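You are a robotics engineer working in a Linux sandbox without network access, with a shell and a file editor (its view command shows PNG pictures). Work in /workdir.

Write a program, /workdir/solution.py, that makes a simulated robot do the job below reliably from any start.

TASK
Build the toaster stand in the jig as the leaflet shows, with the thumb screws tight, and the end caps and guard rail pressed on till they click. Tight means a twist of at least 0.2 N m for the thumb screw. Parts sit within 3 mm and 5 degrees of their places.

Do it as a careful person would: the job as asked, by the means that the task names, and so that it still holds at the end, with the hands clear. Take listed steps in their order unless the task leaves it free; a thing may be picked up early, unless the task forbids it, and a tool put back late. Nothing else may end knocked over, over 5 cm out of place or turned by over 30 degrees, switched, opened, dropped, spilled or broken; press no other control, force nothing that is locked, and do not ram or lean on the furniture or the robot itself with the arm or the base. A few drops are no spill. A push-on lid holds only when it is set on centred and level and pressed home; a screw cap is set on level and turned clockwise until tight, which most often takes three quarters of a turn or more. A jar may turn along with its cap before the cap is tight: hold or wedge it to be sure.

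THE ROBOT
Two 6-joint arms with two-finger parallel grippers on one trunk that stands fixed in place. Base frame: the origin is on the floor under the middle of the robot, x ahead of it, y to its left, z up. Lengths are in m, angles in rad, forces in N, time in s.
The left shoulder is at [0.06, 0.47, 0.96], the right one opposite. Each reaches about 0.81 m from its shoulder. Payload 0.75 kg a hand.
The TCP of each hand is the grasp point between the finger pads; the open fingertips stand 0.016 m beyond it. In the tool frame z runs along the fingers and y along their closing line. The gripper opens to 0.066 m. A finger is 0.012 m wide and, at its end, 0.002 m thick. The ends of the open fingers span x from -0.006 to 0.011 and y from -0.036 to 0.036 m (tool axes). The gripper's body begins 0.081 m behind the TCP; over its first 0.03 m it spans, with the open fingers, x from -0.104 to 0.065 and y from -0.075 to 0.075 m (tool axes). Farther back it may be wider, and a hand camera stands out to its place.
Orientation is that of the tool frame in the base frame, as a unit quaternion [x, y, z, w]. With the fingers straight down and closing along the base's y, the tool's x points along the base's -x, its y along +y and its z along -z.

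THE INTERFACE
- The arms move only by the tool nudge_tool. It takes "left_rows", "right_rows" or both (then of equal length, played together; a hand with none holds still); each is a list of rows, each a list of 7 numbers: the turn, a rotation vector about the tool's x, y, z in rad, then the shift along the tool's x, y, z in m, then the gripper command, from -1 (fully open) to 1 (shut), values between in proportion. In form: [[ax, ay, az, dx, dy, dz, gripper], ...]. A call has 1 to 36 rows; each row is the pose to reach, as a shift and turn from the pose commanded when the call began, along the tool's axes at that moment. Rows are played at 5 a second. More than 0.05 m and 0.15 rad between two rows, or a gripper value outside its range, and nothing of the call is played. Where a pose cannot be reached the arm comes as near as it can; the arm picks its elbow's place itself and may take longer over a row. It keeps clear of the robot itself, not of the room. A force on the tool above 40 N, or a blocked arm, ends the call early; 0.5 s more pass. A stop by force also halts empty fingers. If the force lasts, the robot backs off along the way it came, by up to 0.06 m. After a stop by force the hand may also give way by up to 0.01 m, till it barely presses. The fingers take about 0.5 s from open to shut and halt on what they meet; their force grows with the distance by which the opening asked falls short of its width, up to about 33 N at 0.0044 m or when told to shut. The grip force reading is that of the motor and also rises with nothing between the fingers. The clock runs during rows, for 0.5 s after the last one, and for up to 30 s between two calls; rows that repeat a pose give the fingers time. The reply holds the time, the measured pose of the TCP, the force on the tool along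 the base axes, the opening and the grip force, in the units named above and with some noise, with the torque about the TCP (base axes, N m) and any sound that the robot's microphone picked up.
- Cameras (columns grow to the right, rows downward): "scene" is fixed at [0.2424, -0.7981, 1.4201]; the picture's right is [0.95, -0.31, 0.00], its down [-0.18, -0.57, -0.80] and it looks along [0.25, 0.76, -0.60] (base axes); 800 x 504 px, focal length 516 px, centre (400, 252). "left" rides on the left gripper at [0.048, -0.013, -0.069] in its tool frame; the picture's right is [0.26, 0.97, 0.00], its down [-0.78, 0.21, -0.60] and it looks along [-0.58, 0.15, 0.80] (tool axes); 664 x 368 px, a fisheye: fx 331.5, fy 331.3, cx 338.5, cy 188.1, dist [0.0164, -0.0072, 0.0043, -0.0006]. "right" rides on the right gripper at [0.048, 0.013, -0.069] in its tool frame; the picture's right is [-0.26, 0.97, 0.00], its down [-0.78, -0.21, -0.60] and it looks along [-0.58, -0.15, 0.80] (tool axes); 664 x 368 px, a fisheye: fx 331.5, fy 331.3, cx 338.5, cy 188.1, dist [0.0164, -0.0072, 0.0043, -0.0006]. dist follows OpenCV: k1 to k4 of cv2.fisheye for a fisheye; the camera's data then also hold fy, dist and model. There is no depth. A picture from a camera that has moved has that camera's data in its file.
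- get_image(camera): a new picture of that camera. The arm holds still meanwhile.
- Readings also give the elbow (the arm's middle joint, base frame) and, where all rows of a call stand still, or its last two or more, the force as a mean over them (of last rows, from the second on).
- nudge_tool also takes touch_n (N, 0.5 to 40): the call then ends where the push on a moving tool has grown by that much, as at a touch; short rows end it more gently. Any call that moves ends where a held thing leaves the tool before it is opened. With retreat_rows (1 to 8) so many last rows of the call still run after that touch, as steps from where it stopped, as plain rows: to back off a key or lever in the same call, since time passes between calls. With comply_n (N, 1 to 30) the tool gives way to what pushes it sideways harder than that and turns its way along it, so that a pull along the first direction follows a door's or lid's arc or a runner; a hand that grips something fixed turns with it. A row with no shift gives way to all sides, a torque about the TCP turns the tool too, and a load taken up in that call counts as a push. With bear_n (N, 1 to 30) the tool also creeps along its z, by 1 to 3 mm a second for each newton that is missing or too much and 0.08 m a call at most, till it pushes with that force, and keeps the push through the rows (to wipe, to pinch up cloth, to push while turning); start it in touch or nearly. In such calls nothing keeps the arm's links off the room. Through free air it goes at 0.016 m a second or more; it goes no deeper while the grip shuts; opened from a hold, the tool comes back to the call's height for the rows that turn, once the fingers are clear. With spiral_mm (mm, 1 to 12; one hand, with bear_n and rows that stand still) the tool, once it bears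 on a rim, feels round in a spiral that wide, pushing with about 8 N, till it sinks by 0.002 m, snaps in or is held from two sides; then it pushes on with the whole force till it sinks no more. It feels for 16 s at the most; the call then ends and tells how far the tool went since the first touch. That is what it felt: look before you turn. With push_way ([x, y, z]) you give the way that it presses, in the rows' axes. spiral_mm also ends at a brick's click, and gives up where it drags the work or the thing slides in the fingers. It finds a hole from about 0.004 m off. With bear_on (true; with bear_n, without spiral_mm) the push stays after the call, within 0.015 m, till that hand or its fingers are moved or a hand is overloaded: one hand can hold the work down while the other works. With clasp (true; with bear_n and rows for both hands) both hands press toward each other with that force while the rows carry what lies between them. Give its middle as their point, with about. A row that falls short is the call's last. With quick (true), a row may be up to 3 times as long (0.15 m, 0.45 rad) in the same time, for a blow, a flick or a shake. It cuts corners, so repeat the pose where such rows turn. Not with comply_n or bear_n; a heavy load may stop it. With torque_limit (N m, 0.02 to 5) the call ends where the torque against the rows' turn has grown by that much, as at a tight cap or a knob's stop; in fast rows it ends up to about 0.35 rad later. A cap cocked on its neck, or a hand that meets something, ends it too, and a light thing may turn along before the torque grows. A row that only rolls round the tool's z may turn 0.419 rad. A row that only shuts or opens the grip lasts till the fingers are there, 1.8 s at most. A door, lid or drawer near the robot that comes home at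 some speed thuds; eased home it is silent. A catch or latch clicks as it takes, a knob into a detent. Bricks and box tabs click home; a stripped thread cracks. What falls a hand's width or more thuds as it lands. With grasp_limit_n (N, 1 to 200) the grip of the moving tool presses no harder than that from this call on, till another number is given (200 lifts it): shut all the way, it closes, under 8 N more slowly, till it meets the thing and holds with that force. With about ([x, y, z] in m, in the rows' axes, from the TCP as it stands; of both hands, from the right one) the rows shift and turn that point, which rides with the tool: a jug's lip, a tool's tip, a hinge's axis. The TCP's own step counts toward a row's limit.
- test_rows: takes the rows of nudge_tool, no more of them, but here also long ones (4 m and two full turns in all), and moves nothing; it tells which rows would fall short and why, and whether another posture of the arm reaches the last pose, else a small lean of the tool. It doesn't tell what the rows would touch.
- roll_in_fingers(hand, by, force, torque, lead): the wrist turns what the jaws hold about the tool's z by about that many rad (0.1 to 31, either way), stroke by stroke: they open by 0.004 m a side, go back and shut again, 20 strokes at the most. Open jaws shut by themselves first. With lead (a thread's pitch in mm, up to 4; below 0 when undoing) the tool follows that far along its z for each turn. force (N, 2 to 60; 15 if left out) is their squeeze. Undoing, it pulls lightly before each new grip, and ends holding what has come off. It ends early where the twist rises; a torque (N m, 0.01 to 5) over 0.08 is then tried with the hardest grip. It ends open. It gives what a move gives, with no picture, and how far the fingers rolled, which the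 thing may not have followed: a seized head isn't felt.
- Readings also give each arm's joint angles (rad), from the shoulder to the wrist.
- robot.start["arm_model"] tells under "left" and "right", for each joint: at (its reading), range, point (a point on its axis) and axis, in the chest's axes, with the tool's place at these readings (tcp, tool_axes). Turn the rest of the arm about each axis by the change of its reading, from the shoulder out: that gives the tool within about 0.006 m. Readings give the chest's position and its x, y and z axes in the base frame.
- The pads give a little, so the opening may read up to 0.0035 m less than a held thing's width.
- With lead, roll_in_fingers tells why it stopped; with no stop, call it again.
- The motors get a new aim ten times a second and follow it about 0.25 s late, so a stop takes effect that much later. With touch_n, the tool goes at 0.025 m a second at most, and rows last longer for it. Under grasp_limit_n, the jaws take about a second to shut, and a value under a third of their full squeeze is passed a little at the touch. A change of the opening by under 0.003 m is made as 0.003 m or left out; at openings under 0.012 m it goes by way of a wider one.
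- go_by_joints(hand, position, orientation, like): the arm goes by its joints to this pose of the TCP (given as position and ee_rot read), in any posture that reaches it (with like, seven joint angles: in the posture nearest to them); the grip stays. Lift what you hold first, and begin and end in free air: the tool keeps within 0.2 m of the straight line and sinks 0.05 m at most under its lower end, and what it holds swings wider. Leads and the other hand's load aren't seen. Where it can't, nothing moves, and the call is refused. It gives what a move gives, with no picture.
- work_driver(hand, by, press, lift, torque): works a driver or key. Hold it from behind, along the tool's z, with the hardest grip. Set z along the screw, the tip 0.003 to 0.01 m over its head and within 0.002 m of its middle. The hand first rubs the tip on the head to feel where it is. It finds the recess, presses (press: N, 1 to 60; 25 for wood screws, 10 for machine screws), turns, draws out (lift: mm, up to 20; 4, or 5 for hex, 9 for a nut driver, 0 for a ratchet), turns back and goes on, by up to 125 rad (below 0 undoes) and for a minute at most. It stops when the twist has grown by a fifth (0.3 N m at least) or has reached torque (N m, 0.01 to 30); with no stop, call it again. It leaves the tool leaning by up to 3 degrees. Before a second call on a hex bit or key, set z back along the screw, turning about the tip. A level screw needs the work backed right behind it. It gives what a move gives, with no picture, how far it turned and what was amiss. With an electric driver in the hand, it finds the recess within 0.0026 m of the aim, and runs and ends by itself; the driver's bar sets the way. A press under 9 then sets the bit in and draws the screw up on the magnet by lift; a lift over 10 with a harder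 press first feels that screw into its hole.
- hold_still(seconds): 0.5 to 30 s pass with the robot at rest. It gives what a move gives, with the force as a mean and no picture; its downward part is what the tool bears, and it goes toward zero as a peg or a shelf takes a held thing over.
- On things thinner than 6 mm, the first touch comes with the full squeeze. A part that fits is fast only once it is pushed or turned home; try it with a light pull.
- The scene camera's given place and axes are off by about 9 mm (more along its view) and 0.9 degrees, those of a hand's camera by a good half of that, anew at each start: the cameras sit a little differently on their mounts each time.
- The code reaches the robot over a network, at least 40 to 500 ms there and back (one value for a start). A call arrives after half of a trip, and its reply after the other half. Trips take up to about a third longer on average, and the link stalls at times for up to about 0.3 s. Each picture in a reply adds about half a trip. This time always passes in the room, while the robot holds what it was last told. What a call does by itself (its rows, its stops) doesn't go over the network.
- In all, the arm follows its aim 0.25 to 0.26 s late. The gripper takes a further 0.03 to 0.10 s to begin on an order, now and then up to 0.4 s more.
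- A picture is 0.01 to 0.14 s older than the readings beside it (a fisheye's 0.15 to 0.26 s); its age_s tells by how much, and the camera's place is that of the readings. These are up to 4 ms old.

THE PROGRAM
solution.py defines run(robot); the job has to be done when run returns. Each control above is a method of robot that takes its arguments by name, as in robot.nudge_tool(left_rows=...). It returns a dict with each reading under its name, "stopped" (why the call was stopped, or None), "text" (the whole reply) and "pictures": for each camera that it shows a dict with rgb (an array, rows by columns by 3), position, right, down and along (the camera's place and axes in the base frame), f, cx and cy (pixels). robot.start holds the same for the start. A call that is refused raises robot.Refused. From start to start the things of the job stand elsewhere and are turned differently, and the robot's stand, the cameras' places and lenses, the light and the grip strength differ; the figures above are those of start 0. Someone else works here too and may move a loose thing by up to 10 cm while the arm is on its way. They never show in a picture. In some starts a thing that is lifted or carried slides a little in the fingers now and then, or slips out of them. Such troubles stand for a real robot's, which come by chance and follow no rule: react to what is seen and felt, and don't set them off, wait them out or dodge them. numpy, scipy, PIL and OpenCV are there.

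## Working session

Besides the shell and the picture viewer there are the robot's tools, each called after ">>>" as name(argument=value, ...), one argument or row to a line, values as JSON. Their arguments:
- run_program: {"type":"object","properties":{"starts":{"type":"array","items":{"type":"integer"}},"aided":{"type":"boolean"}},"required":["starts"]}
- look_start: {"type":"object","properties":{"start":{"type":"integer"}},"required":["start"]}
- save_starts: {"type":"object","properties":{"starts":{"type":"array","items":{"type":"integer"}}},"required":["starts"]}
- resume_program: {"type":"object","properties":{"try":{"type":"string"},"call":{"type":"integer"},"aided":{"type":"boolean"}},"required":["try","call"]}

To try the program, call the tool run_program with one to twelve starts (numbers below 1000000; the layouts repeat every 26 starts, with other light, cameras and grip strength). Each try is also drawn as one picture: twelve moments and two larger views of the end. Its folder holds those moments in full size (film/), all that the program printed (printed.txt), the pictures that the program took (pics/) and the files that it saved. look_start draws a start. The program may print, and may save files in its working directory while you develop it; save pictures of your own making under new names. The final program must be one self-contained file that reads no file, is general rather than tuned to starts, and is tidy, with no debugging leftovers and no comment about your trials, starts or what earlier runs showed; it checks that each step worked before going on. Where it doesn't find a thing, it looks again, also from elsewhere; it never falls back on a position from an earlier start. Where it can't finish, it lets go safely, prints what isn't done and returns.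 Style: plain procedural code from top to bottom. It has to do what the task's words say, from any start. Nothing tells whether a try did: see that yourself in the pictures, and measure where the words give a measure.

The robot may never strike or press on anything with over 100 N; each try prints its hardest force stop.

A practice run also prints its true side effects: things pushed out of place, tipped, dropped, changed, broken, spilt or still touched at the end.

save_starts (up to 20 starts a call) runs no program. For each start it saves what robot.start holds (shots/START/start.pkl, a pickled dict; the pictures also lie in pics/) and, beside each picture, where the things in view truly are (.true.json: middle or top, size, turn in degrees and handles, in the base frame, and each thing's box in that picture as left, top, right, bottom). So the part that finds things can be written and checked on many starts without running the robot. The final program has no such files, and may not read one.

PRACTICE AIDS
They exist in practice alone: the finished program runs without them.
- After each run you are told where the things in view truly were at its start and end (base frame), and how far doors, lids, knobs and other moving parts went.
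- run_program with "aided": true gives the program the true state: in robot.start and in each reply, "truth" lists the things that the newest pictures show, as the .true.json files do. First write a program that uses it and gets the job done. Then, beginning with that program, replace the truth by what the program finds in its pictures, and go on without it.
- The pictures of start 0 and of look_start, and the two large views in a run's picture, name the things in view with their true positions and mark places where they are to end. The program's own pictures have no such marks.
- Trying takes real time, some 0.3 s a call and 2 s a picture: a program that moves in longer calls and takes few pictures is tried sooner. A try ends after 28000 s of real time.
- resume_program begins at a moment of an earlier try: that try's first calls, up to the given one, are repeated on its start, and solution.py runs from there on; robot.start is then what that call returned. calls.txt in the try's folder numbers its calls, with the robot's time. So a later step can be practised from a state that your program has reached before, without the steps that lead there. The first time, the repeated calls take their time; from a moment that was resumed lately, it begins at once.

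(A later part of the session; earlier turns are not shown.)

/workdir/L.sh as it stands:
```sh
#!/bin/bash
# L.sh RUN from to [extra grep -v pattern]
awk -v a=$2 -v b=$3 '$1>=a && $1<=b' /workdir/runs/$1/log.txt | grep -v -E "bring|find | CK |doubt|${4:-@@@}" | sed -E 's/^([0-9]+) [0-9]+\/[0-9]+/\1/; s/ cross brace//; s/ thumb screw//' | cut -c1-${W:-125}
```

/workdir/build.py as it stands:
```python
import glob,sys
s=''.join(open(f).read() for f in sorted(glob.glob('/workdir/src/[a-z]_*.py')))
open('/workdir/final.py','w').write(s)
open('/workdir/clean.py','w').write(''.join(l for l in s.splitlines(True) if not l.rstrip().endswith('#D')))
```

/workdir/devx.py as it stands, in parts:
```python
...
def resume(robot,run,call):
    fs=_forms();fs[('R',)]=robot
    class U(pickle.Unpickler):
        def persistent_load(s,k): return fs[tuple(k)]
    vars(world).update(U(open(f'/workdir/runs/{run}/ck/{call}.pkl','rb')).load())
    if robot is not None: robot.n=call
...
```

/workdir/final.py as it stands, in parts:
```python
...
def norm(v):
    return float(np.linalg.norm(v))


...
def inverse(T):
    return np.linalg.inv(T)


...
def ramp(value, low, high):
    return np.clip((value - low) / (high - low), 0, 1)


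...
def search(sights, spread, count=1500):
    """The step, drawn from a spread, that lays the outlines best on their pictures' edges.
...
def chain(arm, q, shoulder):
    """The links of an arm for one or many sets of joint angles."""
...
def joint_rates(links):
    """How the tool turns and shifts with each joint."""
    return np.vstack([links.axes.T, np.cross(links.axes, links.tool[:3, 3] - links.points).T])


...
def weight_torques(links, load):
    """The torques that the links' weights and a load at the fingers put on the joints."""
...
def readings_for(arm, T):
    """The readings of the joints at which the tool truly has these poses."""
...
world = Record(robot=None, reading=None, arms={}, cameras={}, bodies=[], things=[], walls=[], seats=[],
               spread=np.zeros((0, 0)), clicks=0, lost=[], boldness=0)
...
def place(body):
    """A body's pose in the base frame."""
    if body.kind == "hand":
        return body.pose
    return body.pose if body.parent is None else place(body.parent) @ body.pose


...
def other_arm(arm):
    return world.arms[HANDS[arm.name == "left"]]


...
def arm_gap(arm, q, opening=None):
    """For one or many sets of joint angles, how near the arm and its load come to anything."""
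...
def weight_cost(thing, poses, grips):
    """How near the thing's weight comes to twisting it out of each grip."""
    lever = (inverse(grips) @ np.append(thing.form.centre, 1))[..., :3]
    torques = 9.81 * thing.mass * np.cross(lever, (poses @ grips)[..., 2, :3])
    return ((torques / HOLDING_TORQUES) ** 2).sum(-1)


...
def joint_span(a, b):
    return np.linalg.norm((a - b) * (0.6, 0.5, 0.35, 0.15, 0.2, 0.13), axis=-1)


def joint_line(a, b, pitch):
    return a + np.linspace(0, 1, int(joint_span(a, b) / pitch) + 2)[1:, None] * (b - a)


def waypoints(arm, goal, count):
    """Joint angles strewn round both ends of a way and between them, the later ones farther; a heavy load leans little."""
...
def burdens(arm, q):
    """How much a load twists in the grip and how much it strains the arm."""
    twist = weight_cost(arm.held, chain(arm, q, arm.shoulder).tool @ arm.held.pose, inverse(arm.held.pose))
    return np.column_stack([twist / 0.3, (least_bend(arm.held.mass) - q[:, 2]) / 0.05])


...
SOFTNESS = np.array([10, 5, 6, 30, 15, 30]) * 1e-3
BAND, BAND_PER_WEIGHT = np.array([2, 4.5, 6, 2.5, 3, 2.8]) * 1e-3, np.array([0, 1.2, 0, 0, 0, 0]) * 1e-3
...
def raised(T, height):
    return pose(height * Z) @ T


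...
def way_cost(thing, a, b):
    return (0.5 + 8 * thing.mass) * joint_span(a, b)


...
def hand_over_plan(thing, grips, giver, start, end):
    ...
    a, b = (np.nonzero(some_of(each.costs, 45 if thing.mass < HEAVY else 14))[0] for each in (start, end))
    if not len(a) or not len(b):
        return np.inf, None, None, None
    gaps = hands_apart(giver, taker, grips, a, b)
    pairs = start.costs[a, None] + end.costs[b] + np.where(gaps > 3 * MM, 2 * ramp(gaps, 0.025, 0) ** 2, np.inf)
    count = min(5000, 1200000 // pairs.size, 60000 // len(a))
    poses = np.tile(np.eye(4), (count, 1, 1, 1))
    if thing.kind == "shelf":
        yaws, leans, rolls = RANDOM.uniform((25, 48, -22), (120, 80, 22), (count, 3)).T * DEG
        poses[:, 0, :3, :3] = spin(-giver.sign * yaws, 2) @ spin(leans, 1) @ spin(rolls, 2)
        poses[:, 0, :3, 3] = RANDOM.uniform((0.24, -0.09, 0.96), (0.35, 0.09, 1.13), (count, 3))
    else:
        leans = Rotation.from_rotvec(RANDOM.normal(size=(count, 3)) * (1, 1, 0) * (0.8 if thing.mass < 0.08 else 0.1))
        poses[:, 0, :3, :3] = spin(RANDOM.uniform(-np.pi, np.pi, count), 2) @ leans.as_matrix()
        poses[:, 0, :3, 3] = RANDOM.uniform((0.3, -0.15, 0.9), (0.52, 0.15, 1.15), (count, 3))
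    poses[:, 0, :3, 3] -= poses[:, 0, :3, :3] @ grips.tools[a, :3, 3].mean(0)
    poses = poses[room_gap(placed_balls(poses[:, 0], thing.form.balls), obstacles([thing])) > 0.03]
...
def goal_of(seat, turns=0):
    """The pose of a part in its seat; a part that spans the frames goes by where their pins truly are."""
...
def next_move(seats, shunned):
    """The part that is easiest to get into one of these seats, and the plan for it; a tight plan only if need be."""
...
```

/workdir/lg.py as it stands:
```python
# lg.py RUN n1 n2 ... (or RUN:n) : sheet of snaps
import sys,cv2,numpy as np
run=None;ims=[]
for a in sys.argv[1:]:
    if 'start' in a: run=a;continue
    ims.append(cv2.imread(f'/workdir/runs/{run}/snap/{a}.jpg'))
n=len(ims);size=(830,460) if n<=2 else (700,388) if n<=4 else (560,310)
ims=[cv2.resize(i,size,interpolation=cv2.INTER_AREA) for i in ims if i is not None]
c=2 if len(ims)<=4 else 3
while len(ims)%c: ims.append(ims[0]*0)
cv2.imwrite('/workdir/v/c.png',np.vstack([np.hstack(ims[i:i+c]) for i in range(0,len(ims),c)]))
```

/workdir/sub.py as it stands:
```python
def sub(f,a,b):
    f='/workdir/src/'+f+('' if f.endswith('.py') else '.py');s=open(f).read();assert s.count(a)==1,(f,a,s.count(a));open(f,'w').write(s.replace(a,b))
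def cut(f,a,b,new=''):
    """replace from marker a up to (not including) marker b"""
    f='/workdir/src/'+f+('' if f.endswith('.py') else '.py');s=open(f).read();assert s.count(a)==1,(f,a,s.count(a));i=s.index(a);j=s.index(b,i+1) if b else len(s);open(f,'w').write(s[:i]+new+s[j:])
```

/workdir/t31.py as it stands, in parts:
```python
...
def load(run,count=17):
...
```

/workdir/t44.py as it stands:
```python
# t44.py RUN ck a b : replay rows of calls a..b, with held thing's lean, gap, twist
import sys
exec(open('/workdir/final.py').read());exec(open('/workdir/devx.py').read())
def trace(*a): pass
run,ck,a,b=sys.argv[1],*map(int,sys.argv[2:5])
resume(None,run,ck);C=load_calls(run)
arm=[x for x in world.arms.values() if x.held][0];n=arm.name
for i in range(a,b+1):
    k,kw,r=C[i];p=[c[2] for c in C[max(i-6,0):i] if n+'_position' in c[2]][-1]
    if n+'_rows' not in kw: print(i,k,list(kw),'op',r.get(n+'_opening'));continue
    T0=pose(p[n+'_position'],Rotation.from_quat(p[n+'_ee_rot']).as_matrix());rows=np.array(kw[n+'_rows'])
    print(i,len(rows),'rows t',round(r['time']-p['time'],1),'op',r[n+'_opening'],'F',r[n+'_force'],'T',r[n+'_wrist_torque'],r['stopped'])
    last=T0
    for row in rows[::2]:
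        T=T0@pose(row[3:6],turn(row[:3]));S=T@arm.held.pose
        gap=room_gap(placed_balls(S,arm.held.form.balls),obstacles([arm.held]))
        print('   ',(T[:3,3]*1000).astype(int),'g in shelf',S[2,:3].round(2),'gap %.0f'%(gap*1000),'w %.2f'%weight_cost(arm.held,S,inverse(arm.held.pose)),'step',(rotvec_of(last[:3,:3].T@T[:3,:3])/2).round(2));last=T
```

```bash
cd /workdir && ./L.sh 035_start103 225 300 'view' | cut -c1-130 | tail -42 | head -24; echo; for r in 94 96 98 99 100 101 102; do grep -a -A14 'PLAN shelf.*hand over' runs/035_start$r/log.txt | grep -a 'shut.*18.0' ; grep -a -B3 'PLAN shelf.*direct' runs/035_start$r/log.txt | grep -a 'held\|PLAN' | head -3 | cut -c1-120; done
```

```text
227 PLAN brace 12 direct 2.34 r t43 az14 m9 [2 5 6] -> r t42 az15 m9 [2 5 6] middle 0
229 before brace 12 (0.93 219) 
231 before brace 12 (0.90 227) 
233 shut 18.5 of 21.1
236 lifted 18.1
237 held 0.90 193.0 [-0.0 0.0 0.0 0.0 -0.0 -0.0] op 18.1
237 PLAN brace 12 direct 2.21 r t43 az15 m5 [1 4 4] -> r t42 az15 m9 [1 4 4] middle 0
241 held 0.86 316.0 [-0.6 -0.2 0.1 -1.9 -0.4 -1.3] op 18.1
250 sink 12.0 is 9.64 1.50 18.1
251 sink 4.00 is 5.34 0.93 18.1
252 sink -3.00 is 1.28 0.70 18.1
256 where 0.86 349.0 stray 0.86 353.0 [0.3 0.5 0.1 0.9 0.6 -0.0]
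261 PLAN brace 14 direct 2.02 r t15 az-2 m9 [-20   0  10] -> r t15 az91 m9 [-20   0  10] front 0
263 before brace 14 (0.80 171) 
265 before brace 14 (0.74 188) 
267 shut 14.1 of 15.0
268 lifted 14.1
269 held 0.91 142.0 [0.0 0.0 0.0 0.1 -0.0 0.1] op 14.1
269 PLAN brace 14 direct 1.55 r t15 az-5 m5 [-20   0  10] -> r t15 az90 m9 [-20   0  10] front 0
274 held 0.90 302.0 [-0.0 0.2 -0.1 -0.5 -0.1 -0.8] op 14.1
280 sink 12.0 is 11.4 0.48 14.1
281 sink 4.00 is 5.47 1.00 14.1
282 sink -3.00 is 0.32 1.05 14.1
286 where 0.84 464.0 stray 0.84 466.0 [0.2 -0.3 -0.0 0.3 0.1 0.4]

318 866/97 shut 15.2 of 18.0
324 883/98 PLAN shelf 6 direct 3.70 r t25 az10 m5 [-81 -28   7] -> r t80 az1 m9 [-81 -28   7] shelf 0
325 960/118 PLAN shelf 6 direct 3.70 r t25 az10 m5 [-81 -28   7] -> r t80 az1 m9 [-81 -28   7] shelf 0
325 998/137 PLAN shelf 6 direct 3.70 r t25 az10 m5 [-81 -28   7] -> r t80 az1 m9 [-81 -28   7] shelf 0
306 852/91 shut 15.3 of 18.0
312 866/92 PLAN shelf 6 direct 2.92 r t34 az50 m5 [-83 -33   7] -> r t84 az15 m9 [-83 -33   7] shelf 0
329 873/82 shut 15.8 of 18.0
335 890/84 PLAN shelf 6 direct 3.01 r t34 az23 m5 [-81 -35   6] -> r t82 az1 m9 [-81 -35   6] shelf 0
277 835/73 shut 15.4 of 18.0
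283 849/75 PLAN shelf 6 direct 2.76 r t40 az48 m5 [-84 -33   7] -> r t88 az15 m9 [-84 -33   7] shelf 0
294 804/86 shut 15.4 of 18.0
300 817/88 PLAN shelf 6 direct 2.95 r t29 az27 m5 [-81 -28   7] -> r t82 az0 m9 [-81 -28   7] shelf 0
299 834/96 shut 15.3 of 18.0
305 850/97 PLAN shelf 6 direct 3.06 r t29 az48 m5 [-82 -33   7] -> r t84 az15 m9 [-82 -33   7] shelf 0
348 1041/101 shut 15.3 of 18.0
354 1055/103 PLAN shelf 6 direct 3.25 r t38 az49 m5 [-84 -33   7] -> r t88 az15 m9 [-84 -33   7] shelf 0
```

```bash
cd /workdir && ./L.sh 035_start103 290 366 'view' | cut -c1-130; for r in 94 96 98 99 100 101 102; do grep -a -A9 'shut.*of 18.0' runs/035_start$r/log.txt | grep -a 'held' | head -2 | cut -c1-120; done; ls runs/035_start103/snap | sort -n | tail -12 | tr '\n' ' '
```

```text
291 PLAN shelf 6 hand over 10.04 l t15 az-0 m9 [-97  -1  23] -> r t39 az57 m9 [-84 -33   9]  0
293 before shelf 6 (0.75 498) 
295 before shelf 6 (0.77 518) 
297 shut 14.8 of 14.6
299 lifted 14.8
300 held 0.81 443.0 [0.0 0.0 -0.0 0.0 0.0 -0.0] op 14.8
300 PLAN shelf 6 hand over 9.99 l t66 az-74 m5 [-97  -3  24] -> r t41 az52 m9 [-84 -33   9]  0
306 held far 0.41 1017.0 [-5.5 -0.8 10.5 -0.4 -3.0 -2.1]
306 held 0.37 1020.0 [0.0 -1.1 0.2 -0.3 -0.3 0.0] op 17.4
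308 follow up jig 5 0.47 0.46
308 held far 0.46 1192.0 [-24.4 -13.0 32.6 3.1 -2.5 2.0]
308 held 0.36 1404.0 [0.0 -1.1 0.2 -0.3 -0.3 0.0] op 17.4
310 held far 0.57 1859.0 [-30.6 -20.5 43.6 5.7 -3.5 2.7]
310 held 0.34 1970.0 [0.0 -1.1 0.2 -0.3 -0.3 0.0] op 17.4
312 held far 0.57 2425.0 [-29.7 -21.0 44.0 5.3 -1.9 3.3]
312 held 0.33 2210.0 [0.0 -1.1 0.2 -0.3 -0.3 0.0] op 17.4
312 TROUBLE it has shifted in the fingers
312 PLAN shelf 6 hand over 8.46 l t54 az-109 m5 [-97  -3  24] -> r t30 az45 m9 [-82 -39   9]  0
313 !! nudge_tool stopped in row 11 (left hand): the held thing left the tool; the commanded pose is now the measured one ()
313 TROUBLE it has slipped out of the fingers
314 !! nudge_tool None (heard: thud)
324 PLAN none
322 874/97 held far 0.86 316.0 [7.3 -4.0 3.3 3.5 12.1 7.8]
322 874/97 held 0.59 284.0 [0.0 0.0 0.0 0.0 -0.0 0.1] op 13.0
310 859/91 held far 0.84 210.0 [3.7 -5.7 1.6 8.2 8.9 1.7]
310 859/91 held 0.63 232.0 [-0.0 0.0 0.0 0.1 -0.0 0.1] op 13.7
333 882/83 held far 0.85 187.0 [3.1 -3.7 1.6 4.2 6.7 2.3]
333 882/83 held 0.62 204.0 [0.0 0.0 -0.0 0.0 -0.0 0.0] op 12.9
281 842/74 held far 0.82 345.0 [1.1 -1.5 1.0 3.1 5.4 -1.4]
281 842/74 held 0.70 319.0 [-0.0 0.0 -0.0 -0.0 -0.0 0.2] op 15.1
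298 812/87 held far 0.79 170.0 [4.7 -1.6 2.6 4.0 7.8 0.9]
298 812/87 held 0.65 189.0 [0.0 -0.0 -0.0 0.0 -0.0 0.1] op 13.0
303 842/96 held far 0.88 182.0 [3.4 -4.4 2.9 5.2 7.6 2.8]
303 842/96 held 0.67 193.0 [0.0 -0.0 -0.0 -0.0 -0.0 0.1] op 13.8
352 1048/102 held far 0.84 240.0 [1.3 -1.2 2.0 1.1 5.3 -0.0]
352 1048/102 held 0.71 240.0 [-0.0 0.0 -0.0 0.0 -0.0 0.2] op 15.0
293.jpg 295.jpg 300.jpg 306.jpg 308.jpg 310.jpg 312.jpg 324.jpg 336.jpg 345.jpg 356.jpg 364.jpg 
```

```bash
cd /workdir && python t44.py 035_start103 300 301 306 | cut -c1-110 | awk 'NR%2==1 || /rows|get_|nudge/'; python lg.py 035_start103 300 306 310 312
```

```text
301 36 rows t 9.6 op 0.0148 F [0.6, 2.9, -0.2] T [0.25, 0.14, 0.04] None
    [425 264 997] g in shelf [-0.88 -0.08  0.46] gap 40 w 0.07 step [-0.    0.04  0.03]
    [ 397  198 1034] g in shelf [-0.85 -0.11  0.51] gap 40 w 0.11 step [-0.    0.04  0.03]
    [ 359  144 1070] g in shelf [-0.82 -0.14  0.55] gap 22 w 0.15 step [-0.    0.02  0.03]
    [ 338  121 1089] g in shelf [-0.81 -0.16  0.57] gap 17 w 0.17 step [-0.    0.01  0.01]
    [ 320  105 1104] g in shelf [-0.79 -0.18  0.58] gap 13 w 0.19 step [0.   0.01 0.01]
    [ 304   85 1091] g in shelf [-0.78 -0.16  0.61] gap 3 w 0.20 step [-0.01  0.02 -0.01]
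    [ 291   69 1078] g in shelf [-0.77 -0.16  0.62] gap 8 w 0.22 step [-0.    0.01  0.01]
    [ 284   54 1063] g in shelf [-0.76 -0.17  0.63] gap 22 w 0.23 step [0.01 0.   0.01]
    [ 282   42 1043] g in shelf [-0.76 -0.19  0.63] gap 36 w 0.24 step [0.   0.   0.01]
302 11 rows t 2.8 op 0.0174 F [-1.0, 5.7, 3.1] T [0.3, -0.09, 0.44] None
    [ 285   39 1038] g in shelf [-0.73 -0.21  0.65] gap 32 w 0.28 step [0. 0. 0.]
    [ 283   28 1017] g in shelf [-0.73 -0.23  0.65] gap 40 w 0.29 step [0.   0.   0.01]
    [280  18 995] g in shelf [-0.72 -0.24  0.65] gap 35 w 0.31 step [0.   0.   0.01]
303 get_image ['camera'] op None
304 nudge_tool ['right_rows'] op 0.0174
305 nudge_tool ['right_rows'] op 0.0174
306 get_image ['camera'] op None
```

View /workdir/v/c.png

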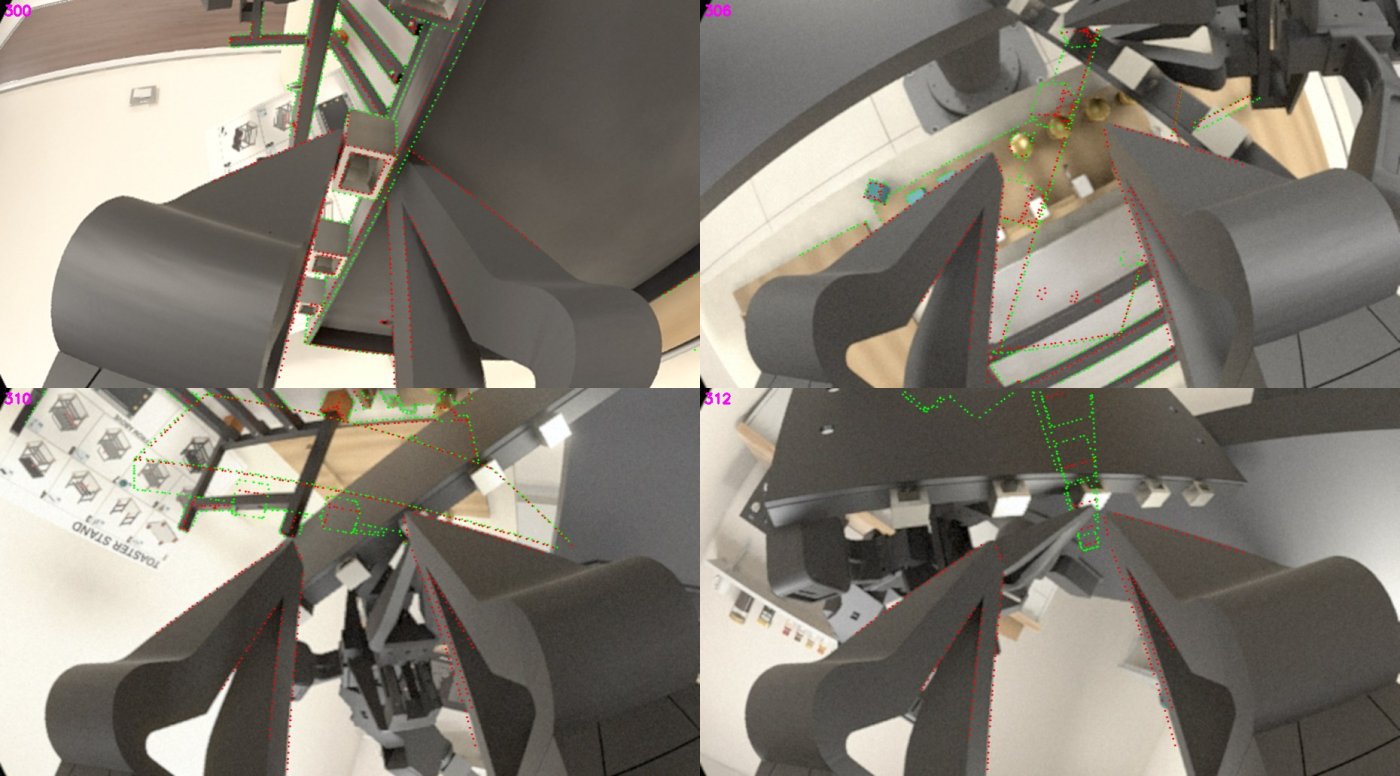

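```bash
cd /workdir && cat src/d_arms.py | sed -n 1,125p | grep -v '^$' | head -112
```

```text
# ---------------------------------------------------------------- the arms
LOW = np.array([-3.0, -1.7, 0.42, -2.6, 0.15, -3.0])
HIGH = np.array([3.0, 1.24, 3.05, 2.6, 2.16, 3.0])
UPPER_ARM = np.array([0.0596, 0, 0.3])
FOREARM, HAND_LENGTH = 0.3, 0.2
def spin(angle, axis):
    """Turns by one or many angles about y (axis 1) or z (axis 2)."""
    R = np.zeros(np.shape(angle) + (3, 3))
    i, j = (axis + 1) % 3, (axis + 2) % 3
    R[..., axis, axis] = 1
    R[..., i, i] = R[..., j, j] = np.cos(angle)
    R[..., j, i] = np.sin(angle)
    R[..., i, j] = -np.sin(angle)
    return R
def chain(arm, q, shoulder):
    """The links of an arm for one or many sets of joint angles."""
    q = np.asarray(q)
    upper = spin(arm.sign * q[..., 0], 2) @ spin(q[..., 1], 1)
    fore = upper @ spin(q[..., 2], 1)
    bent = fore @ spin(arm.sign * q[..., 3], 2) @ spin(q[..., 4], 1)
    elbow = shoulder + upper @ UPPER_ARM
    wrist = elbow + FOREARM * fore[..., 2]
    tool = np.zeros(q.shape[:-1] + (4, 4))
    tool[..., :3, :3] = bent @ spin(arm.sign * q[..., 5], 2)
    tool[..., :3, 3] = wrist + HAND_LENGTH * bent[..., 2]
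    tool[..., 3, 3] = 1
    axes = [arm.sign * Z + 0 * elbow, upper[..., 1], upper[..., 1], arm.sign * fore[..., 2], bent[..., 1],
            arm.sign * bent[..., 2]]
    points = [shoulder + 0 * elbow] * 2 + [elbow] + [wrist] * 3
    return Record(upper=upper, fore=fore, shoulder=shoulder, elbow=elbow, wrist=wrist, tool=tool,
                  axes=np.stack(axes, -2), points=np.stack(points, -2))
def joint_rates(links):
    """How the tool turns and shifts with each joint."""
    return np.vstack([links.axes.T, np.cross(links.axes, links.tool[:3, 3] - links.points).T])
def joints_for(arm, T, shoulder):
    """Joint angles for one or many poses of the tool; a pose out of reach gets a negative elbow angle."""
    w = T[..., :3, 3] - HAND_LENGTH * T[..., :3, 2] - shoulder
    upper = norm(UPPER_ARM)
    cosine = ((w ** 2).sum(-1) - upper ** 2 - FOREARM ** 2) / (2 * upper * FOREARM)
    bend = np.arccos(np.clip(cosine, -1, 1))
    crook = np.arctan2(UPPER_ARM[0], UPPER_ARM[2])
    waist = np.arctan2(w[..., 1], w[..., 0])
    lean = np.arctan2(np.hypot(w[..., 0], w[..., 1]), w[..., 2]) - crook
    lean -= np.arctan2(FOREARM * np.sin(bend), upper + FOREARM * np.cos(bend))
    M = np.swapaxes(spin(waist, 2) @ spin(lean + bend + crook, 1), -1, -2) @ T[..., :3, :3]
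    return np.stack([arm.sign * waist, lean, np.where(cosine > 1, 1 - cosine, bend + crook),
                     arm.sign * np.arctan2(M[..., 1, 2], M[..., 0, 2]), np.arccos(np.clip(M[..., 2, 2], -1, 1)),
                     arm.sign * np.arctan2(M[..., 2, 1], -M[..., 2, 0])], -1)
def weight_torques(links, load):
    """The torques that the links' weights and a load at the fingers put on the joints."""
    along = links.tool[..., :3, 2]
    masses = [(1, 0.79, links.shoulder + 0.68 * (links.elbow - links.shoulder)),
              (2, 0.73, links.elbow + 0.63 * (links.wrist - links.elbow)),
              (4, 0.76, links.wrist + 0.09 * along), (4, load, links.tool[..., :3, 3])]
    total = 0
    for last, mass, centre in masses:
        lever = np.cross(centre[..., None, :] - links.points, -Z)
        total = total + 9.81 * mass * (lever * links.axes).sum(-1) * (np.arange(6) <= last)
    return total
# The errors of an arm: offsets of its joints, their give under weight, the shift of its shoulder,
# and a small turn and shift of the tool that fades and comes anew as the arm moves.
OFFSETS, GIVE, SHIFT, DRIFT = slice(0, 6), slice(6, 12), slice(12, 15), slice(15, 21)
DRIFT_SIZE = np.array([0.15 * DEG] * 3 + [0.7 * MM] * 3)
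ERROR_SIZE = np.concatenate([np.array([1.2, 1, 1.2, 2.5, 2.5, 3]) * DEG, np.array([0, 0.1, 0.2, 0.3, 0.3, 0]) * DEG,
                             [7 * MM] * 3, DRIFT_SIZE])
def load_of(arm):
    return arm.held.mass * arm.borne if arm.held else 0.0
def joint_errors(arm, q):
    return arm.errors[OFFSETS] + arm.errors[GIVE] * weight_torques(chain(arm, q, arm.shoulder), load_of(arm))
def true_shoulder(arm):
    return arm.shoulder + arm.errors[SHIFT]
def true_links(arm, q=None):
    """The links where they truly are at these readings of the joints, by default the present ones."""
    q = arm.q if q is None else q
    links = chain(arm, q + joint_errors(arm, q), true_shoulder(arm))
    links.tool[..., :3, :3] = turn(arm.errors[DRIFT][:3]) @ links.tool[..., :3, :3]
    links.tool[..., :3, 3] += arm.errors[DRIFT][3:]
    return links
def readings_for(arm, T):
    """The readings of the joints at which the tool truly has these poses."""
    T = np.array(T)
    T[..., :3, :3] = turn(-arm.errors[DRIFT][:3]) @ T[..., :3, :3]
    T[..., :3, 3] -= arm.errors[DRIFT][3:]
    q = joints_for(arm, T, true_shoulder(arm))
    return q - joint_errors(arm, q)
def leeway(q):
    """How far joint angles are from the nearest limit; negative beyond it."""
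    return np.minimum(q - LOW, HIGH - q).min(-1)
def read_joints(arm, reading):
    """The joint angles, made sharper by the finer readings of the tool's pose."""
    q = np.delete(reading[arm.name + "_joint angles"], 2).astype(float)
    links = chain(arm, q, arm.shoulder)
    tool = pose(reading[arm.name + "_position"], Rotation.from_quat(reading[arm.name + "_ee_rot"]).as_matrix())
    weight = np.array([1.0] * 3 + [7.0] * 3)
    rates = joint_rates(links) * weight[:, None]
    return q + np.linalg.solve(rates.T @ rates + np.eye(6), rates.T @ (weight * step_between(links.tool, tool)))
```

```bash
cd /workdir && cat > t45.py <<'EOF'
import sys
exec(open('/workdir/final.py').read());exec(open('/workdir/devx.py').read())
def trace(*a): pass
np.set_printoptions(precision=2)
for run,ck in (('035_start111',276),('035_start95',292),('035_start94',324),('035_start98',335),('035_start99',283)):
    resume(None,run,ck);arm=[x for x in world.arms.values() if x.held][0];seats=[s for s in world.seats if s.kind=='shelf']
    p,th=next_move(seats,[]);T=raised(p.to.pose,.024);q=readings_for(arm,T@inverse(th.pose))
    print(run,ck,p.way,(arm_gap(arm,np.array([arm.q,q]))*1000).round(),arm.q,q,burdens(arm,np.array([arm.q,q])).ravel(),'S',place(th)[:3,3],place(th)[2,:3])
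    L=joint_line(arm.q,q,.012)[::5];print('  gap',(arm_gap(arm,L)*1000).round(),'\n  tw',burdens(arm,L)[:,0])
    W=waypoints(arm,q,1000);print('  free',(arm_gap(arm,W)>.02).mean(),(burdens(arm,W)<1+np.maximum(burdens(arm,np.array([arm.q,q])).max(0),0)).mean(0))
EOF
python t45.py
```

```text
035_start111 276 direct [22.  3.] [ 1.26  0.04  1.63 -0.47  1.16  1.99] [ 0.85  0.31  2.21 -2.1   1.03 -2.14] [  0.73  -0.64   2.56 -12.21] S [ 0.29 -0.04  0.98] [-0.77 -0.31  0.56]
  gap [16. 10.  0. -2. -2. -2. 21.  6.  8. 25. -2. -1.] 
  tw [ 0.59  0.79  1.29  1.17  1.32  3.44  7.88 12.52 14.24 11.69  6.75  3.05]
  free 0.572 [0.85 0.55]
035_start95 292 direct [18.  3.] [ 1.25  0.24  1.7  -0.63  0.88  2.32] [ 0.77  0.4   2.07 -2.18  0.94 -2.12] [ 0.95 -2.02  2.51 -9.33] S [ 0.32 -0.    0.89] [-0.74 -0.27  0.61]
  gap [ 11. -21. -45. -32.   2.  -1.  -3.  -2.  -0.  -3.   6.  -3.] 
  tw [ 0.82  1.21  2.01  1.84  1.26  2.26  5.97 10.92 13.91 12.68  8.11  3.67]
  free 0.549 [0.87 0.56]
035_start94 324 direct [13.  3.] [ 1.07  0.12  1.64 -0.42  1.17  1.77] [ 0.64  0.36  2.12 -2.33  0.96 -2.  ] [  0.3   -0.87   2.33 -10.37] S [ 0.35 -0.09  0.93] [-0.84 -0.33  0.43]
  gap [12. 13. -3. -2.  2.  1. -1. -3.  7.  3. -3.] 
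  tw [ 0.31  0.83  1.18  1.01  1.63  4.46  8.98 12.49 12.34  8.55  4.06]
  free 0.61 [0.88 0.52]
035_start98 335 direct [25.  3.] [ 1.21  0.23  1.7  -0.53  0.9  -0.85] [ 0.71  0.41  2.05 -2.18  0.98  1.01] [ 1.18 -1.91  2.55 -8.99] S [0.32 0.01 0.9 ] [-0.74 -0.21  0.64]
  gap [20.  7.  5. 28. 25.  4. -1.  1.  3.] 
  tw [1.13 1.09 1.34 1.71 2.05 2.3  2.43 2.5  2.55]
  free 0.569 [0.98 0.62]
035_start99 283 direct [25.  3.] [ 1.24  0.34  1.62 -0.44  0.58 -0.73] [ 1.    0.56  1.87 -2.2   1.03  1.01] [ 1.61 -0.3   2.44 -5.42] S [0.32 0.08 0.89] [-0.75 -0.11  0.65]
  gap [20.  6. -3. -5.  1. -5. -2.] 
  tw [1.47 1.1  1.22 1.6  2.   2.26 2.38]
  free 0.487 [0.97 0.56]
```

```bash
cd /workdir && python - <<'EOF'
exec(open('sub.py').read())
sub('j_grasp','''    return (0.5 + 8 * thing.mass) * joint_span(a, b)
''','''    """How long the way between joint angles is; on a very long one the shelf would be rolled over."""
    return (0.5 + 8 * thing.mass) * joint_span(a, b) + 20 * (thing.kind == "shelf") * ramp(np.abs(a - b).max(-1), 2.3, 3)
''')
sub('j_grasp','''RANDOM.uniform((25, 48, -22), (120, 80, 22), (count, 3))''','''RANDOM.uniform((25, 60, -10), (120, 90, 10), (count, 3))''')
EOF
python build.py; cat > t46.py <<'EOF'
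import sys,re
src=open('/workdir/final.py').read()
for a in sys.argv[1:]:
    x,y=a.split('=>');assert x in src,x;src=src.replace(x,y)
exec(src);exec(open('/workdir/devx.py').read())
def trace(*a): pass
np.set_printoptions(precision=2)
for run,ck in (('035_start111',259),('035_start95',275),('035_start103',300),('034_start93',281),('035_start102',0),('035_start94',0)):
    if not ck: ck=int([l for l in open(f'runs/{run}/log.txt') if re.search('PLAN shelf.*hand over',l)][1].split()[0])
    for rep in range(2):
        resume(None,run,ck);arm=[x for x in world.arms.values() if x.held][0];seats=[s for s in world.seats if s.kind=='shelf']
        t=time.process_time();p,th=next_move(seats,[]);S=p.to.pose;o=other_arm(arm);qa=readings_for(arm,S@p.first.tool);qb=readings_for(o,S@p.last.tool);qe=readings_for(o,raised(goal_of(seats[0]),.024)@p.last.tool)
        print(run[4:],'%.1f'%p.cost,world.boldness,'S',S[:3,3],'g',S[2,:3],'w%.2f'%weight_cost(th,S,p.first.tool),qa,qb,qe,'%.0fs'%(time.process_time()-t))
EOF
python t46.py;echo; python t46.py "3 * weight_cost(thing, poses, tools)=>(3+15*(arm is giver)) * weight_cost(thing, poses, tools)"
```

```text
start111 22.1 0 S [ 0.26 -0.06  0.96] g [-0.93  0.    0.37] w0.02 [ 1.    0.32  1.61  1.38  0.77 -0.16] [ 1.06 -0.01  1.72 -0.02  1.05 -1.5 ] [ 0.85  0.4   2.23 -2.2   1.23  1.12] 0s
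start111 27.3 0 S [ 0.27 -0.05  0.95] g [-0.94  0.09  0.33] w0.02 [ 0.95  0.31  1.63  1.42  0.78 -0.1 ] [ 0.99  0.08  1.61  0.12  1.11 -1.67] [ 0.87  0.4   2.21 -2.19  1.23  1.11] 0s
start95 9.6 0 S [ 0.3  -0.04  0.91] g [-0.9  -0.14  0.41] w0.07 [ 0.84  0.43  1.61  1.54  0.98 -0.69] [ 1.16  0.14  1.69 -0.38  0.98 -0.97] [ 0.78  0.46  2.09 -2.29  1.13  1.14] 0s
start95 9.9 0 S [ 0.3  -0.02  0.94] g [-0.87 -0.09  0.49] w0.10 [ 0.88  0.31  1.64  1.39  0.89 -0.51] [ 1.18  0.08  1.72 -0.38  0.91 -0.98] [ 0.78  0.46  2.09 -2.29  1.13  1.14] 0s
start103 13.1 0 S [ 0.26 -0.01  0.97] g [-0.87 -0.04  0.49] w0.08 [ 0.95  0.21  1.63  1.17  0.91 -0.23] [ 1.18  0.04  1.65 -0.17  1.01 -1.28] [ 1.05  0.68  1.63 -1.88  1.25  0.74] 0s
start103 23.7 0 S [ 0.24 -0.01  0.97] g [-0.89  0.07  0.46] w0.07 [1.05 0.11 1.77 1.19 0.58 0.04] [ 1.04  0.06  1.62  0.21  1.05 -1.85] [ 1.05  0.68  1.63 -1.88  1.25  0.74] 0s
start93 17.4 0 S [ 0.26 -0.04  0.99] g [-0.89 -0.06  0.46] w0.06 [ 1.04  0.17  1.65  1.17  0.64 -0.11] [ 1.17  0.    1.62 -0.21  1.08 -1.38] [ 0.98  0.5   2.02 -2.18  1.24  1.08] 0s
start93 11.7 0 S [0.25 0.   0.95] g [-0.9   0.07  0.44] w0.05 [ 0.9   0.27  1.64  1.2   1.05 -0.26] [ 1.23  0.12  1.62 -0.25  1.   -0.98] [ 0.98  0.5   2.02 -2.18  1.24  1.08] 0s
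start102 14.3 0 S [ 0.28 -0.04  0.97] g [-0.87 -0.15  0.47] w0.11 [ 1.02  0.18  1.72  1.31  0.59 -0.31] [ 1.13  0.01  1.66 -0.19  1.03 -1.48] [ 0.91  0.65  1.69 -2.06  1.17  0.87] 0s
start102 12.4 0 S [0.25 0.01 0.96] g [-0.87  0.06  0.48] w0.07 [ 0.93  0.16  1.75  1.19  0.87 -0.16] [ 1.16  0.11  1.62 -0.07  0.96 -1.31] [ 0.91  0.65  1.69 -2.06  1.17  0.87] 0s
start94 19.4 0 S [ 0.26 -0.01  0.95] g [-0.88  0.05  0.48] w0.07 [ 1.02  0.18  1.74  1.23  0.66 -0.16] [ 1.13  0.04  1.72 -0.1   0.94 -1.27] [ 0.65  0.44  2.14 -2.46  1.19  1.28] 0s
start94 9.5 0 S [ 0.31 -0.02  0.91] g [-0.86 -0.13  0.49] w0.12 [ 0.88  0.35  1.72  1.4   0.9  -0.69] [ 1.2   0.2   1.67 -0.47  0.97 -0.84] [ 0.65  0.44  2.14 -2.46  1.19  1.28] 0s

start111 22.4 0 S [ 0.26 -0.06  0.96] g [-0.93  0.    0.37] w0.02 [ 1.    0.32  1.61  1.38  0.77 -0.16] [ 1.06 -0.01  1.72 -0.02  1.05 -1.5 ] [ 0.85  0.4   2.23 -2.2   1.23  1.12] 0s
start111 27.5 0 S [ 0.27 -0.05  0.95] g [-0.94  0.09  0.33] w0.02 [ 0.95  0.31  1.63  1.42  0.78 -0.1 ] [ 0.99  0.08  1.61  0.12  1.11 -1.67] [ 0.87  0.4   2.21 -2.19  1.23  1.11] 0s
start95 10.7 0 S [ 0.3  -0.04  0.91] g [-0.9  -0.14  0.41] w0.07 [ 0.84  0.43  1.61  1.54  0.98 -0.69] [ 1.16  0.14  1.69 -0.38  0.98 -0.97] [ 0.78  0.46  2.09 -2.29  1.13  1.14] 0s
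start95 11.2 0 S [ 0.28 -0.01  0.91] g [-0.89 -0.05  0.44] w0.06 [ 0.83  0.42  1.61  1.37  1.16 -0.61] [ 1.27  0.18  1.67 -0.43  0.99 -0.63] [ 0.78  0.46  2.09 -2.29  1.13  1.14] 0s
start103 14.3 0 S [ 0.26 -0.01  0.97] g [-0.87 -0.04  0.49] w0.08 [ 0.95  0.21  1.63  1.17  0.91 -0.23] [ 1.18  0.04  1.65 -0.17  1.01 -1.28] [ 1.05  0.68  1.63 -1.88  1.25  0.74] 0s
start103 24.8 0 S [ 0.24 -0.01  0.97] g [-0.89  0.07  0.46] w0.07 [1.05 0.11 1.77 1.19 0.58 0.04] [ 1.04  0.06  1.62  0.21  1.05 -1.85] [ 1.05  0.68  1.63 -1.88  1.25  0.74] 0s
start93 18.3 0 S [ 0.26 -0.05  0.95] g [-0.94  0.07  0.32] w0.01 [ 0.96  0.32  1.64  1.43  0.84 -0.3 ] [ 1.08  0.08  1.64 -0.06  1.11 -1.39] [ 0.98  0.5   2.02 -2.18  1.24  1.08] 0s
start93 12.4 0 S [0.25 0.   0.95] g [-0.9   0.07  0.44] w0.05 [ 0.9   0.27  1.64  1.2   1.05 -0.26] [ 1.23  0.12  1.62 -0.25  1.   -0.98] [ 0.98  0.5   2.02 -2.18  1.24  1.08] 0s
start102 15.9 0 S [ 0.28 -0.04  0.97] g [-0.87 -0.15  0.47] w0.11 [ 1.02  0.18  1.72  1.31  0.59 -0.31] [ 1.13  0.01  1.66 -0.19  1.03 -1.48] [ 0.91  0.65  1.69 -2.06  1.17  0.87] 0s
start102 12.9 0 S [ 0.25 -0.03  0.97] g [-0.92  0.01  0.39] w0.03 [ 0.94  0.26  1.65  1.33  0.91 -0.26] [ 1.12  0.06  1.61 -0.09  1.13 -1.31] [ 0.9   0.64  1.71 -2.07  1.17  0.88] 0s
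start94 20.5 0 S [ 0.26 -0.01  0.95] g [-0.88  0.05  0.48] w0.07 [ 1.02  0.18  1.74  1.23  0.66 -0.16] [ 1.13  0.04  1.72 -0.1   0.94 -1.27] [ 0.65  0.44  2.14 -2.46  1.19  1.28] 0s
start94 11.3 0 S [ 0.31 -0.02  0.91] g [-0.86 -0.13  0.49] w0.12 [ 0.88  0.35  1.72  1.4   0.9  -0.69] [ 1.2   0.2   1.67 -0.47  0.97 -0.84] [ 0.65  0.44  2.14 -2.46  1.19  1.28] 0s
```

```bash
cd /workdir && cat > t47.py <<'EOF'
# strip pictures from calls.pkl -> lite.pkl
import pickle,sys,os,glob
for d in sorted(glob.glob('/workdir/runs/03[4-9]*')+glob.glob('/workdir/runs/0[4-9]*')):
    if os.path.exists(d+'/lite.pkl') or not os.path.exists(d+'/calls.pkl'): continue
    f=open(d+'/calls.pkl','rb');out=[]
    while True:
        try: k,kw,r=pickle.load(f)
        except Exception: break
        r.pop('pictures',None);out.append((k,kw,r))
    pickle.dump(out,open(d+'/lite.pkl','wb'))
EOF
python t47.py; python - <<'EOF'
import pickle,glob,re,numpy as np
rows=[];stops=[]
for d in sorted(glob.glob('/workdir/runs/03[45]*')):
    C=pickle.load(open(d+'/lite.pkl','rb'));L=open(d+'/log.txt').read().split('\n')
    a=[int(l.split()[0]) for l in L if re.search('PLAN shelf.*hand over',l)];b=[int(l.split()[0]) for l in L if 'PLAN screw' in l]
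    for i,(k,kw,r) in enumerate(C):
        if k=='nudge_tool' and r['stopped'] and 'force' in r['stopped']:
            n='left' if 'left_rows' in kw else 'right';lab=[l for l in L if l and int(l.split()[0])<=i and ('PLAN' in l or 'stroke' in l)][-1].split()[2:5]
            stops.append((d[-3:],i,n[0],*np.round(r[n+'_joint angles'],1)[[1,3,5]].tolist(),' '.join(lab)))
    if len(a)<2: continue
    for i in range(a[1],b[0] if b else len(C)):
        k,kw,r=C[i]
        for n in('left','right'):
            if k=='nudge_tool' and n+'_rows' in kw and .01<r[n+'_opening']<.018: rows.append((r[n+'_joint angles'][3],r[n+'_joint angles'][1],np.linalg.norm(r[n+'_force'])))
R=np.array(rows)
for lo in np.arange(1.3,2.4,.15):
    m=(R[:,0]>=lo)&(R[:,0]<lo+.15)
    if m.any(): print('q3 %.2f n %d F mean %.0f max %.0f'%(lo,m.sum(),R[m,2].mean(),R[m,2].max()))
for s in stops[:2]+stops[2:23:5]+stops[23:]: print(s)
EOF
```

```text
q3 1.60 n 24 F mean 8 max 17
q3 1.75 n 90 F mean 7 max 20
q3 1.90 n 18 F mean 8 max 14
q3 2.05 n 15 F mean 4 max 10
('t89', 1014, 'l', 0.8, 0.9, 0.5, 'PLAN rail 15')
('100', 826, 'l', 1.0, 1.2, 0.8, 'stroke right 0.83')
('100', 829, 'l', 1.0, 1.2, 0.8, 'stroke right 0.83')
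('100', 844, 'l', 1.0, 1.3, 0.8, 'stroke right 0.83')
('100', 1032, 'l', 1.0, 1.3, 0.8, 'PLAN cap 17')
('100', 1047, 'l', 1.0, 1.2, 0.9, 'PLAN cap 17')
('102', 938, 'l', 1.0, 0.6, 0.4, 'PLAN cap 19')
('102', 953, 'l', 1.0, 0.7, 0.2, 'PLAN cap 19')
('111', 216, 'r', 0.7, 1.4, 1.3, 'PLAN brace 30')
('t90', 491, 'r', 1.1, 1.3, 0.8, 'PLAN brace 14')
('t90', 492, 'r', 1.1, 1.3, 0.8, 'PLAN brace 14')
('t90', 511, 'r', 1.1, 1.3, 0.8, 'PLAN brace 14')
('t90', 1089, 'r', 1.0, 0.9, 1.2, 'PLAN none')
('t96', 1193, 'r', 0.7, 1.2, 0.6, 'PLAN rail 15')
('t98', 988, 'r', 1.0, 0.7, 0.4, 'PLAN cap 19')
```

```bash
cd /workdir && cat > t48.py <<'EOF'
exec(open('/workdir/final.py').read());exec(open('/workdir/devx.py').read())
import glob,re
resume(None,'035_start99',283)
def worst(arm,q,mass):
    L=chain(arm,q,arm.shoulder);fr=(BAND+BAND_PER_WEIGHT*abs(weight_torques(L,mass)))/SOFTNESS
    A=np.linalg.inv(joint_rates(L).T)[3:]*fr
    return max(norm(A@np.array(s)) for s in itertools.product((-1,1),repeat=6))
for d in sorted(glob.glob('/workdir/runs/035*'))[:12:2]:
    C=pickle.load(open(d+'/lite.pkl','rb'));R=[];S=[]
    for i,(k,kw,r) in enumerate(C):
        if k!='nudge_tool': continue
        n='left' if 'left_rows' in kw else 'right';q=np.delete(r[n+'_joint angles'],2);w=worst(world.arms[n],q,0)
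        if r['stopped']: S.append(int(w))
        elif kw[n+'_rows'][-1][6]<.9: R.append((w,norm(r[n+'_force'])))
    R=np.array(R);print(d[-3:],'ratio q90 %.2f q99 %.2f'%tuple(np.quantile(R[:,1]/R[:,0],(.9,.99))),'w max %.0f'%R[:,0].max(),'F max %.0f'%R[:,1].max(),'stops at',S[:8])
a=world.arms['right']
for q in ([1,.1,1.6,0,1,0],[1,.25,1.3,0,1,0],[1,.4,1.0,0,1,0],[1,.68,1.63,-1.9,1.25,.7],[1,.8,1.4,-1.9,1.25,.7],[1,1,1.25,1,.8,0],[1,.45,1.3,1.4,.9,0]): print(q,'%.0f %.0f'%(worst(a,np.array(q),0),worst(a,np.array(q),.5)))
EOF
python t48.py
```

```text
100 ratio q90 1.07 q99 1.24 w max 71 F max 30 stops at [18, 18, 18, 17, 17, 17, 17, 16]
102 ratio q90 1.06 q99 1.19 w max 61 F max 31 stops at [46, 34]
111 ratio q90 1.12 q99 1.19 w max 49 F max 21 stops at [15]
t94 ratio q90 1.06 q99 1.21 w max 48 F max 27 stops at []
t96 ratio q90 1.16 q99 1.24 w max 72 F max 33 stops at [18]
t98 ratio q90 1.05 q99 1.18 w max 68 F max 28 stops at [39]
[1, 0.1, 1.6, 0, 1, 0] 12 14
[1, 0.25, 1.3, 0, 1, 0] 15 18
[1, 0.4, 1.0, 0, 1, 0] 21 24
[1, 0.68, 1.63, -1.9, 1.25, 0.7] 13 15
[1, 0.8, 1.4, -1.9, 1.25, 0.7] 16 18
[1, 1, 1.25, 1, 0.8, 0] 18 20
[1, 0.45, 1.3, 1.4, 0.9, 0] 16 19
```

```bash
cd /workdir && grep -a -l 'passed its limit' runs/0[0-3]*/log.txt | head -20 | tr '\n' ' '; for f in $(grep -a -l 'passed its limit' runs/0[0-2]*/log.txt runs/03[0-3]*/log.txt); do echo $f; grep -a 'PLAN\|passed its' $f | grep -a -B1 'passed its' | cut -c1-110 | head -3; done | head -40; echo; ./L.sh 035_start100 815 832 | cut -c1-150; python - <<'EOF'
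import pickle
C=pickle.load(open('/workdir/runs/035_start100/lite.pkl','rb'))
for i in range(824,831):
    k,kw,r=C[i];print(i,k,[(a,len(b)) for a,b in kw.items()],r.get('left_position'),r.get('left_elbow'),r.get('left_joint angles'),r.get('left_force'))
print(C[826][2]['stopped'])
EOF
```

```text
runs/009_start1/log.txt runs/009_start14/log.txt runs/014_start10/log.txt runs/015_start10/log.txt runs/016_start10/log.txt runs/017_start10/log.txt runs/019_start10/log.txt runs/020_start10/log.txt runs/023_start10/log.txt runs/032_start52/log.txt runs/032_start64/log.txt runs/032_start66/log.txt runs/032_start69/log.txt runs/034_start89/log.txt runs/035_start100/log.txt runs/035_start102/log.txt runs/035_start111/log.txt runs/035_start90/log.txt runs/035_start96/log.txt runs/035_start98/log.txt runs/009_start1/log.txt
z-2 tip [-47.3 -54. ] [21.1 14.3 25.5] miss [  2.4 -34.5  -1.1   5.3   3.6 -38.4] F [-14.1 -14.1  33.8] M [ 2.
runs/009_start14/log.txt
z-10 tip [-49.5 -59.2] [11.4 11.4 11.4] miss [  2.4 -37.4  -0.8   1.5  32.1   1.6] F [3.7 3.3 1.3] M [-0.7  1.
z-18 tip [-39.7 -52.6] [9.3 9.4 9.3] miss [ -0.3 -48.8   0.6  30.4   4.2 -34. ] F [-18.1 -10.4  36.1] M [-3.7 
z12 tip [-36.1 -60.2] [35.1 28.2 39.5] miss [-16.6 -35.8 -15.6   8.4   1.9  -2.4] F [ -4.8 -11.5  38.7] M [-0.
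runs/014_start10/log.txt
166 371/47 PLAN shelf 1 direct 2.58 r t40 az0 m9 [-97   3  24] -> r t40 az-90 m9 [-97   3  24] shelf
174 386/48 !! nudge_tool stopped in row 5 (right hand): the force on the tool passed its limit at 40 N (the re
175 388/48 PLAN shelf 1 direct 1.61 r t39 az-1 m5 [-97   4  24] -> r t39 az-90 m9 [-97   4  24] shelf
runs/015_start10/log.txt
182 305/2 !! nudge_tool stopped in row 3 (right hand): the force on the tool passed its limit at 40 N (the rea
runs/016_start10/log.txt
193 47/2 !! nudge_tool stopped in row 4 (left hand): the force on the tool passed its limit at 40 N (the readi
195 50/2 !! nudge_tool stopped in row 3 (left hand): the force on the tool passed its limit at 40 N (the readi
196 52/3 !! nudge_tool stopped in row 4 (left hand): the force on the tool passed its limit at 40 N (the readi
runs/017_start10/log.txt
192 62/2 !! nudge_tool stopped in row 4 (left hand): the force on the tool passed its limit at 40 N (the readi
193 65/2 !! nudge_tool stopped in row 5 (left hand): the force on the tool passed its limit at 40 N (the readi
194 66/2 !! nudge_tool stopped in row 4 (left hand): the force on the tool passed its limit at 40 N (the readi
runs/019_start10/log.txt
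166 0/1 PLAN shelf 1 hand over 8.29 l t45 az0 m9 [-97   4  23] -> r t90 az0 m9 [-83 -28   9] shelf
174 14/1 !! nudge_tool stopped in row 5 (left hand): the force on the tool passed its limit at 40 N (the readi
175 16/2 PLAN shelf 1 hand over 5.20 l t44 az4 m5 [-98   3  24] -> r t90 az0 m9 [-83 -28   9] shelf
runs/020_start10/log.txt
166 0/1 PLAN shelf 1 hand over 8.29 l t45 az0 m9 [-97   4  23] -> r t90 az0 m9 [-83 -28   9] shelf
174 17/1 !! nudge_tool stopped in row 7 (left hand): the force on the tool passed its limit at 40 N (the readi
175 18/2 PLAN shelf 1 hand over 5.70 l t43 az2 m5 [-98   3  24] -> r t90 az0 m9 [-83 -28   9] shelf
runs/023_start10/log.txt
174 15/1 !! nudge_tool stopped in row 2 (left hand): the force on the tool passed its limit at 40 N (the readi
175 18/1 !! nudge_tool stopped in row 3 (left hand): the force on the tool passed its limit at 40 N (the readi
176 20/1 !! nudge_tool stopped in row 3 (left hand): the force on the tool passed its limit at 40 N (the readi
runs/032_start52/log.txt
636 1783/101 PLAN rail 15 direct 0.80 l t75 az-16 m5 [-58 -14  65] -> l t75 az-17 m9 [-58 -14  65] guard rail
658 1874/103 !! nudge_tool stopped in row 6 (left hand): the force on the tool passed its limit at 40 N (the r
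661 1892/103 !! nudge_tool stopped in row 4 (left hand): the force on the tool passed its limit at 40 N (the r
runs/032_start64/log.txt
122 344/35 PLAN brace 14 direct 4.10 r t35 az90 m5 [37 -7  9] -> r t34 az-0 m9 [37 -7  9] back cross brace
144 418/37 !! nudge_tool stopped in row 11 (right hand): the force on the tool passed its limit at 40 N (the r
runs/032_start66/log.txt

816 twists [1.4 1.1 0.9 0.6 0.2 2.9 3.4 2.8 2.5 1.9]
819 down? (0.78 74) -0.45 0.23 
821 before jig 5 (0.88 436) 
823 before jig 5 (0.88 397) 
825 shut 27.4 of 28.0
825 slide [-24.0 23.9 -0.0] 0.00 0.02
826 !! nudge_tool stopped in row 4 (left hand): the force on the tool passed its limit at 40 N (the readings are from after t
828 slide [-21.9 22.8 -0.0] 5.80 0.02
829 !! nudge_tool stopped in row 4 (left hand): the force on the tool passed its limit at 40 N (the readings are from after t
831 slide [-19.8 22.0 -0.0] 11.6 0.22
832 !! nudge_tool stopped in row 4 (left hand): the force on the tool passed its limit at 40 N (the readings are from after t
824 nudge_tool [('left_rows', 4)] [0.5035, 0.0054, 0.7819] [0.3031, 0.3119, 1.058] [0.578, 1.049, 0.0, 1.161, 1.426, 0.834, -1.969] [-13.3, 9.0, 6.9]
825 nudge_tool [('left_rows', 1)] [0.5029, 0.005, 0.7815] [0.303, 0.311, 1.0568] [0.579, 1.051, 0.0, 1.159, 1.422, 0.838, -1.965] [-14.3, 10.8, 7.1]
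826 nudge_tool [('left_rows', 5)] [0.5009, 0.0059, 0.7818] [0.301, 0.312, 1.0609] [0.581, 1.038, 0.0, 1.19, 1.459, 0.827, -2.005] [-9.4, 6.1, 1.9]
827 get_image [('camera', 5)] None None None None
828 get_image [('camera', 4)] None None None None
829 nudge_tool [('left_rows', 6)] [0.4988, 0.007, 0.7819] [0.301, 0.312, 1.0631] [0.581, 1.031, 0.0, 1.211, 1.48, 0.822, -2.028] [-13.1, 8.5, 4.4]
830 get_image [('camera', 5)] None None None None
stopped in row 4 (left hand): the force on the tool passed its limit at 40 N (the readings are from after the stop); the commanded pose is now the measured one
```

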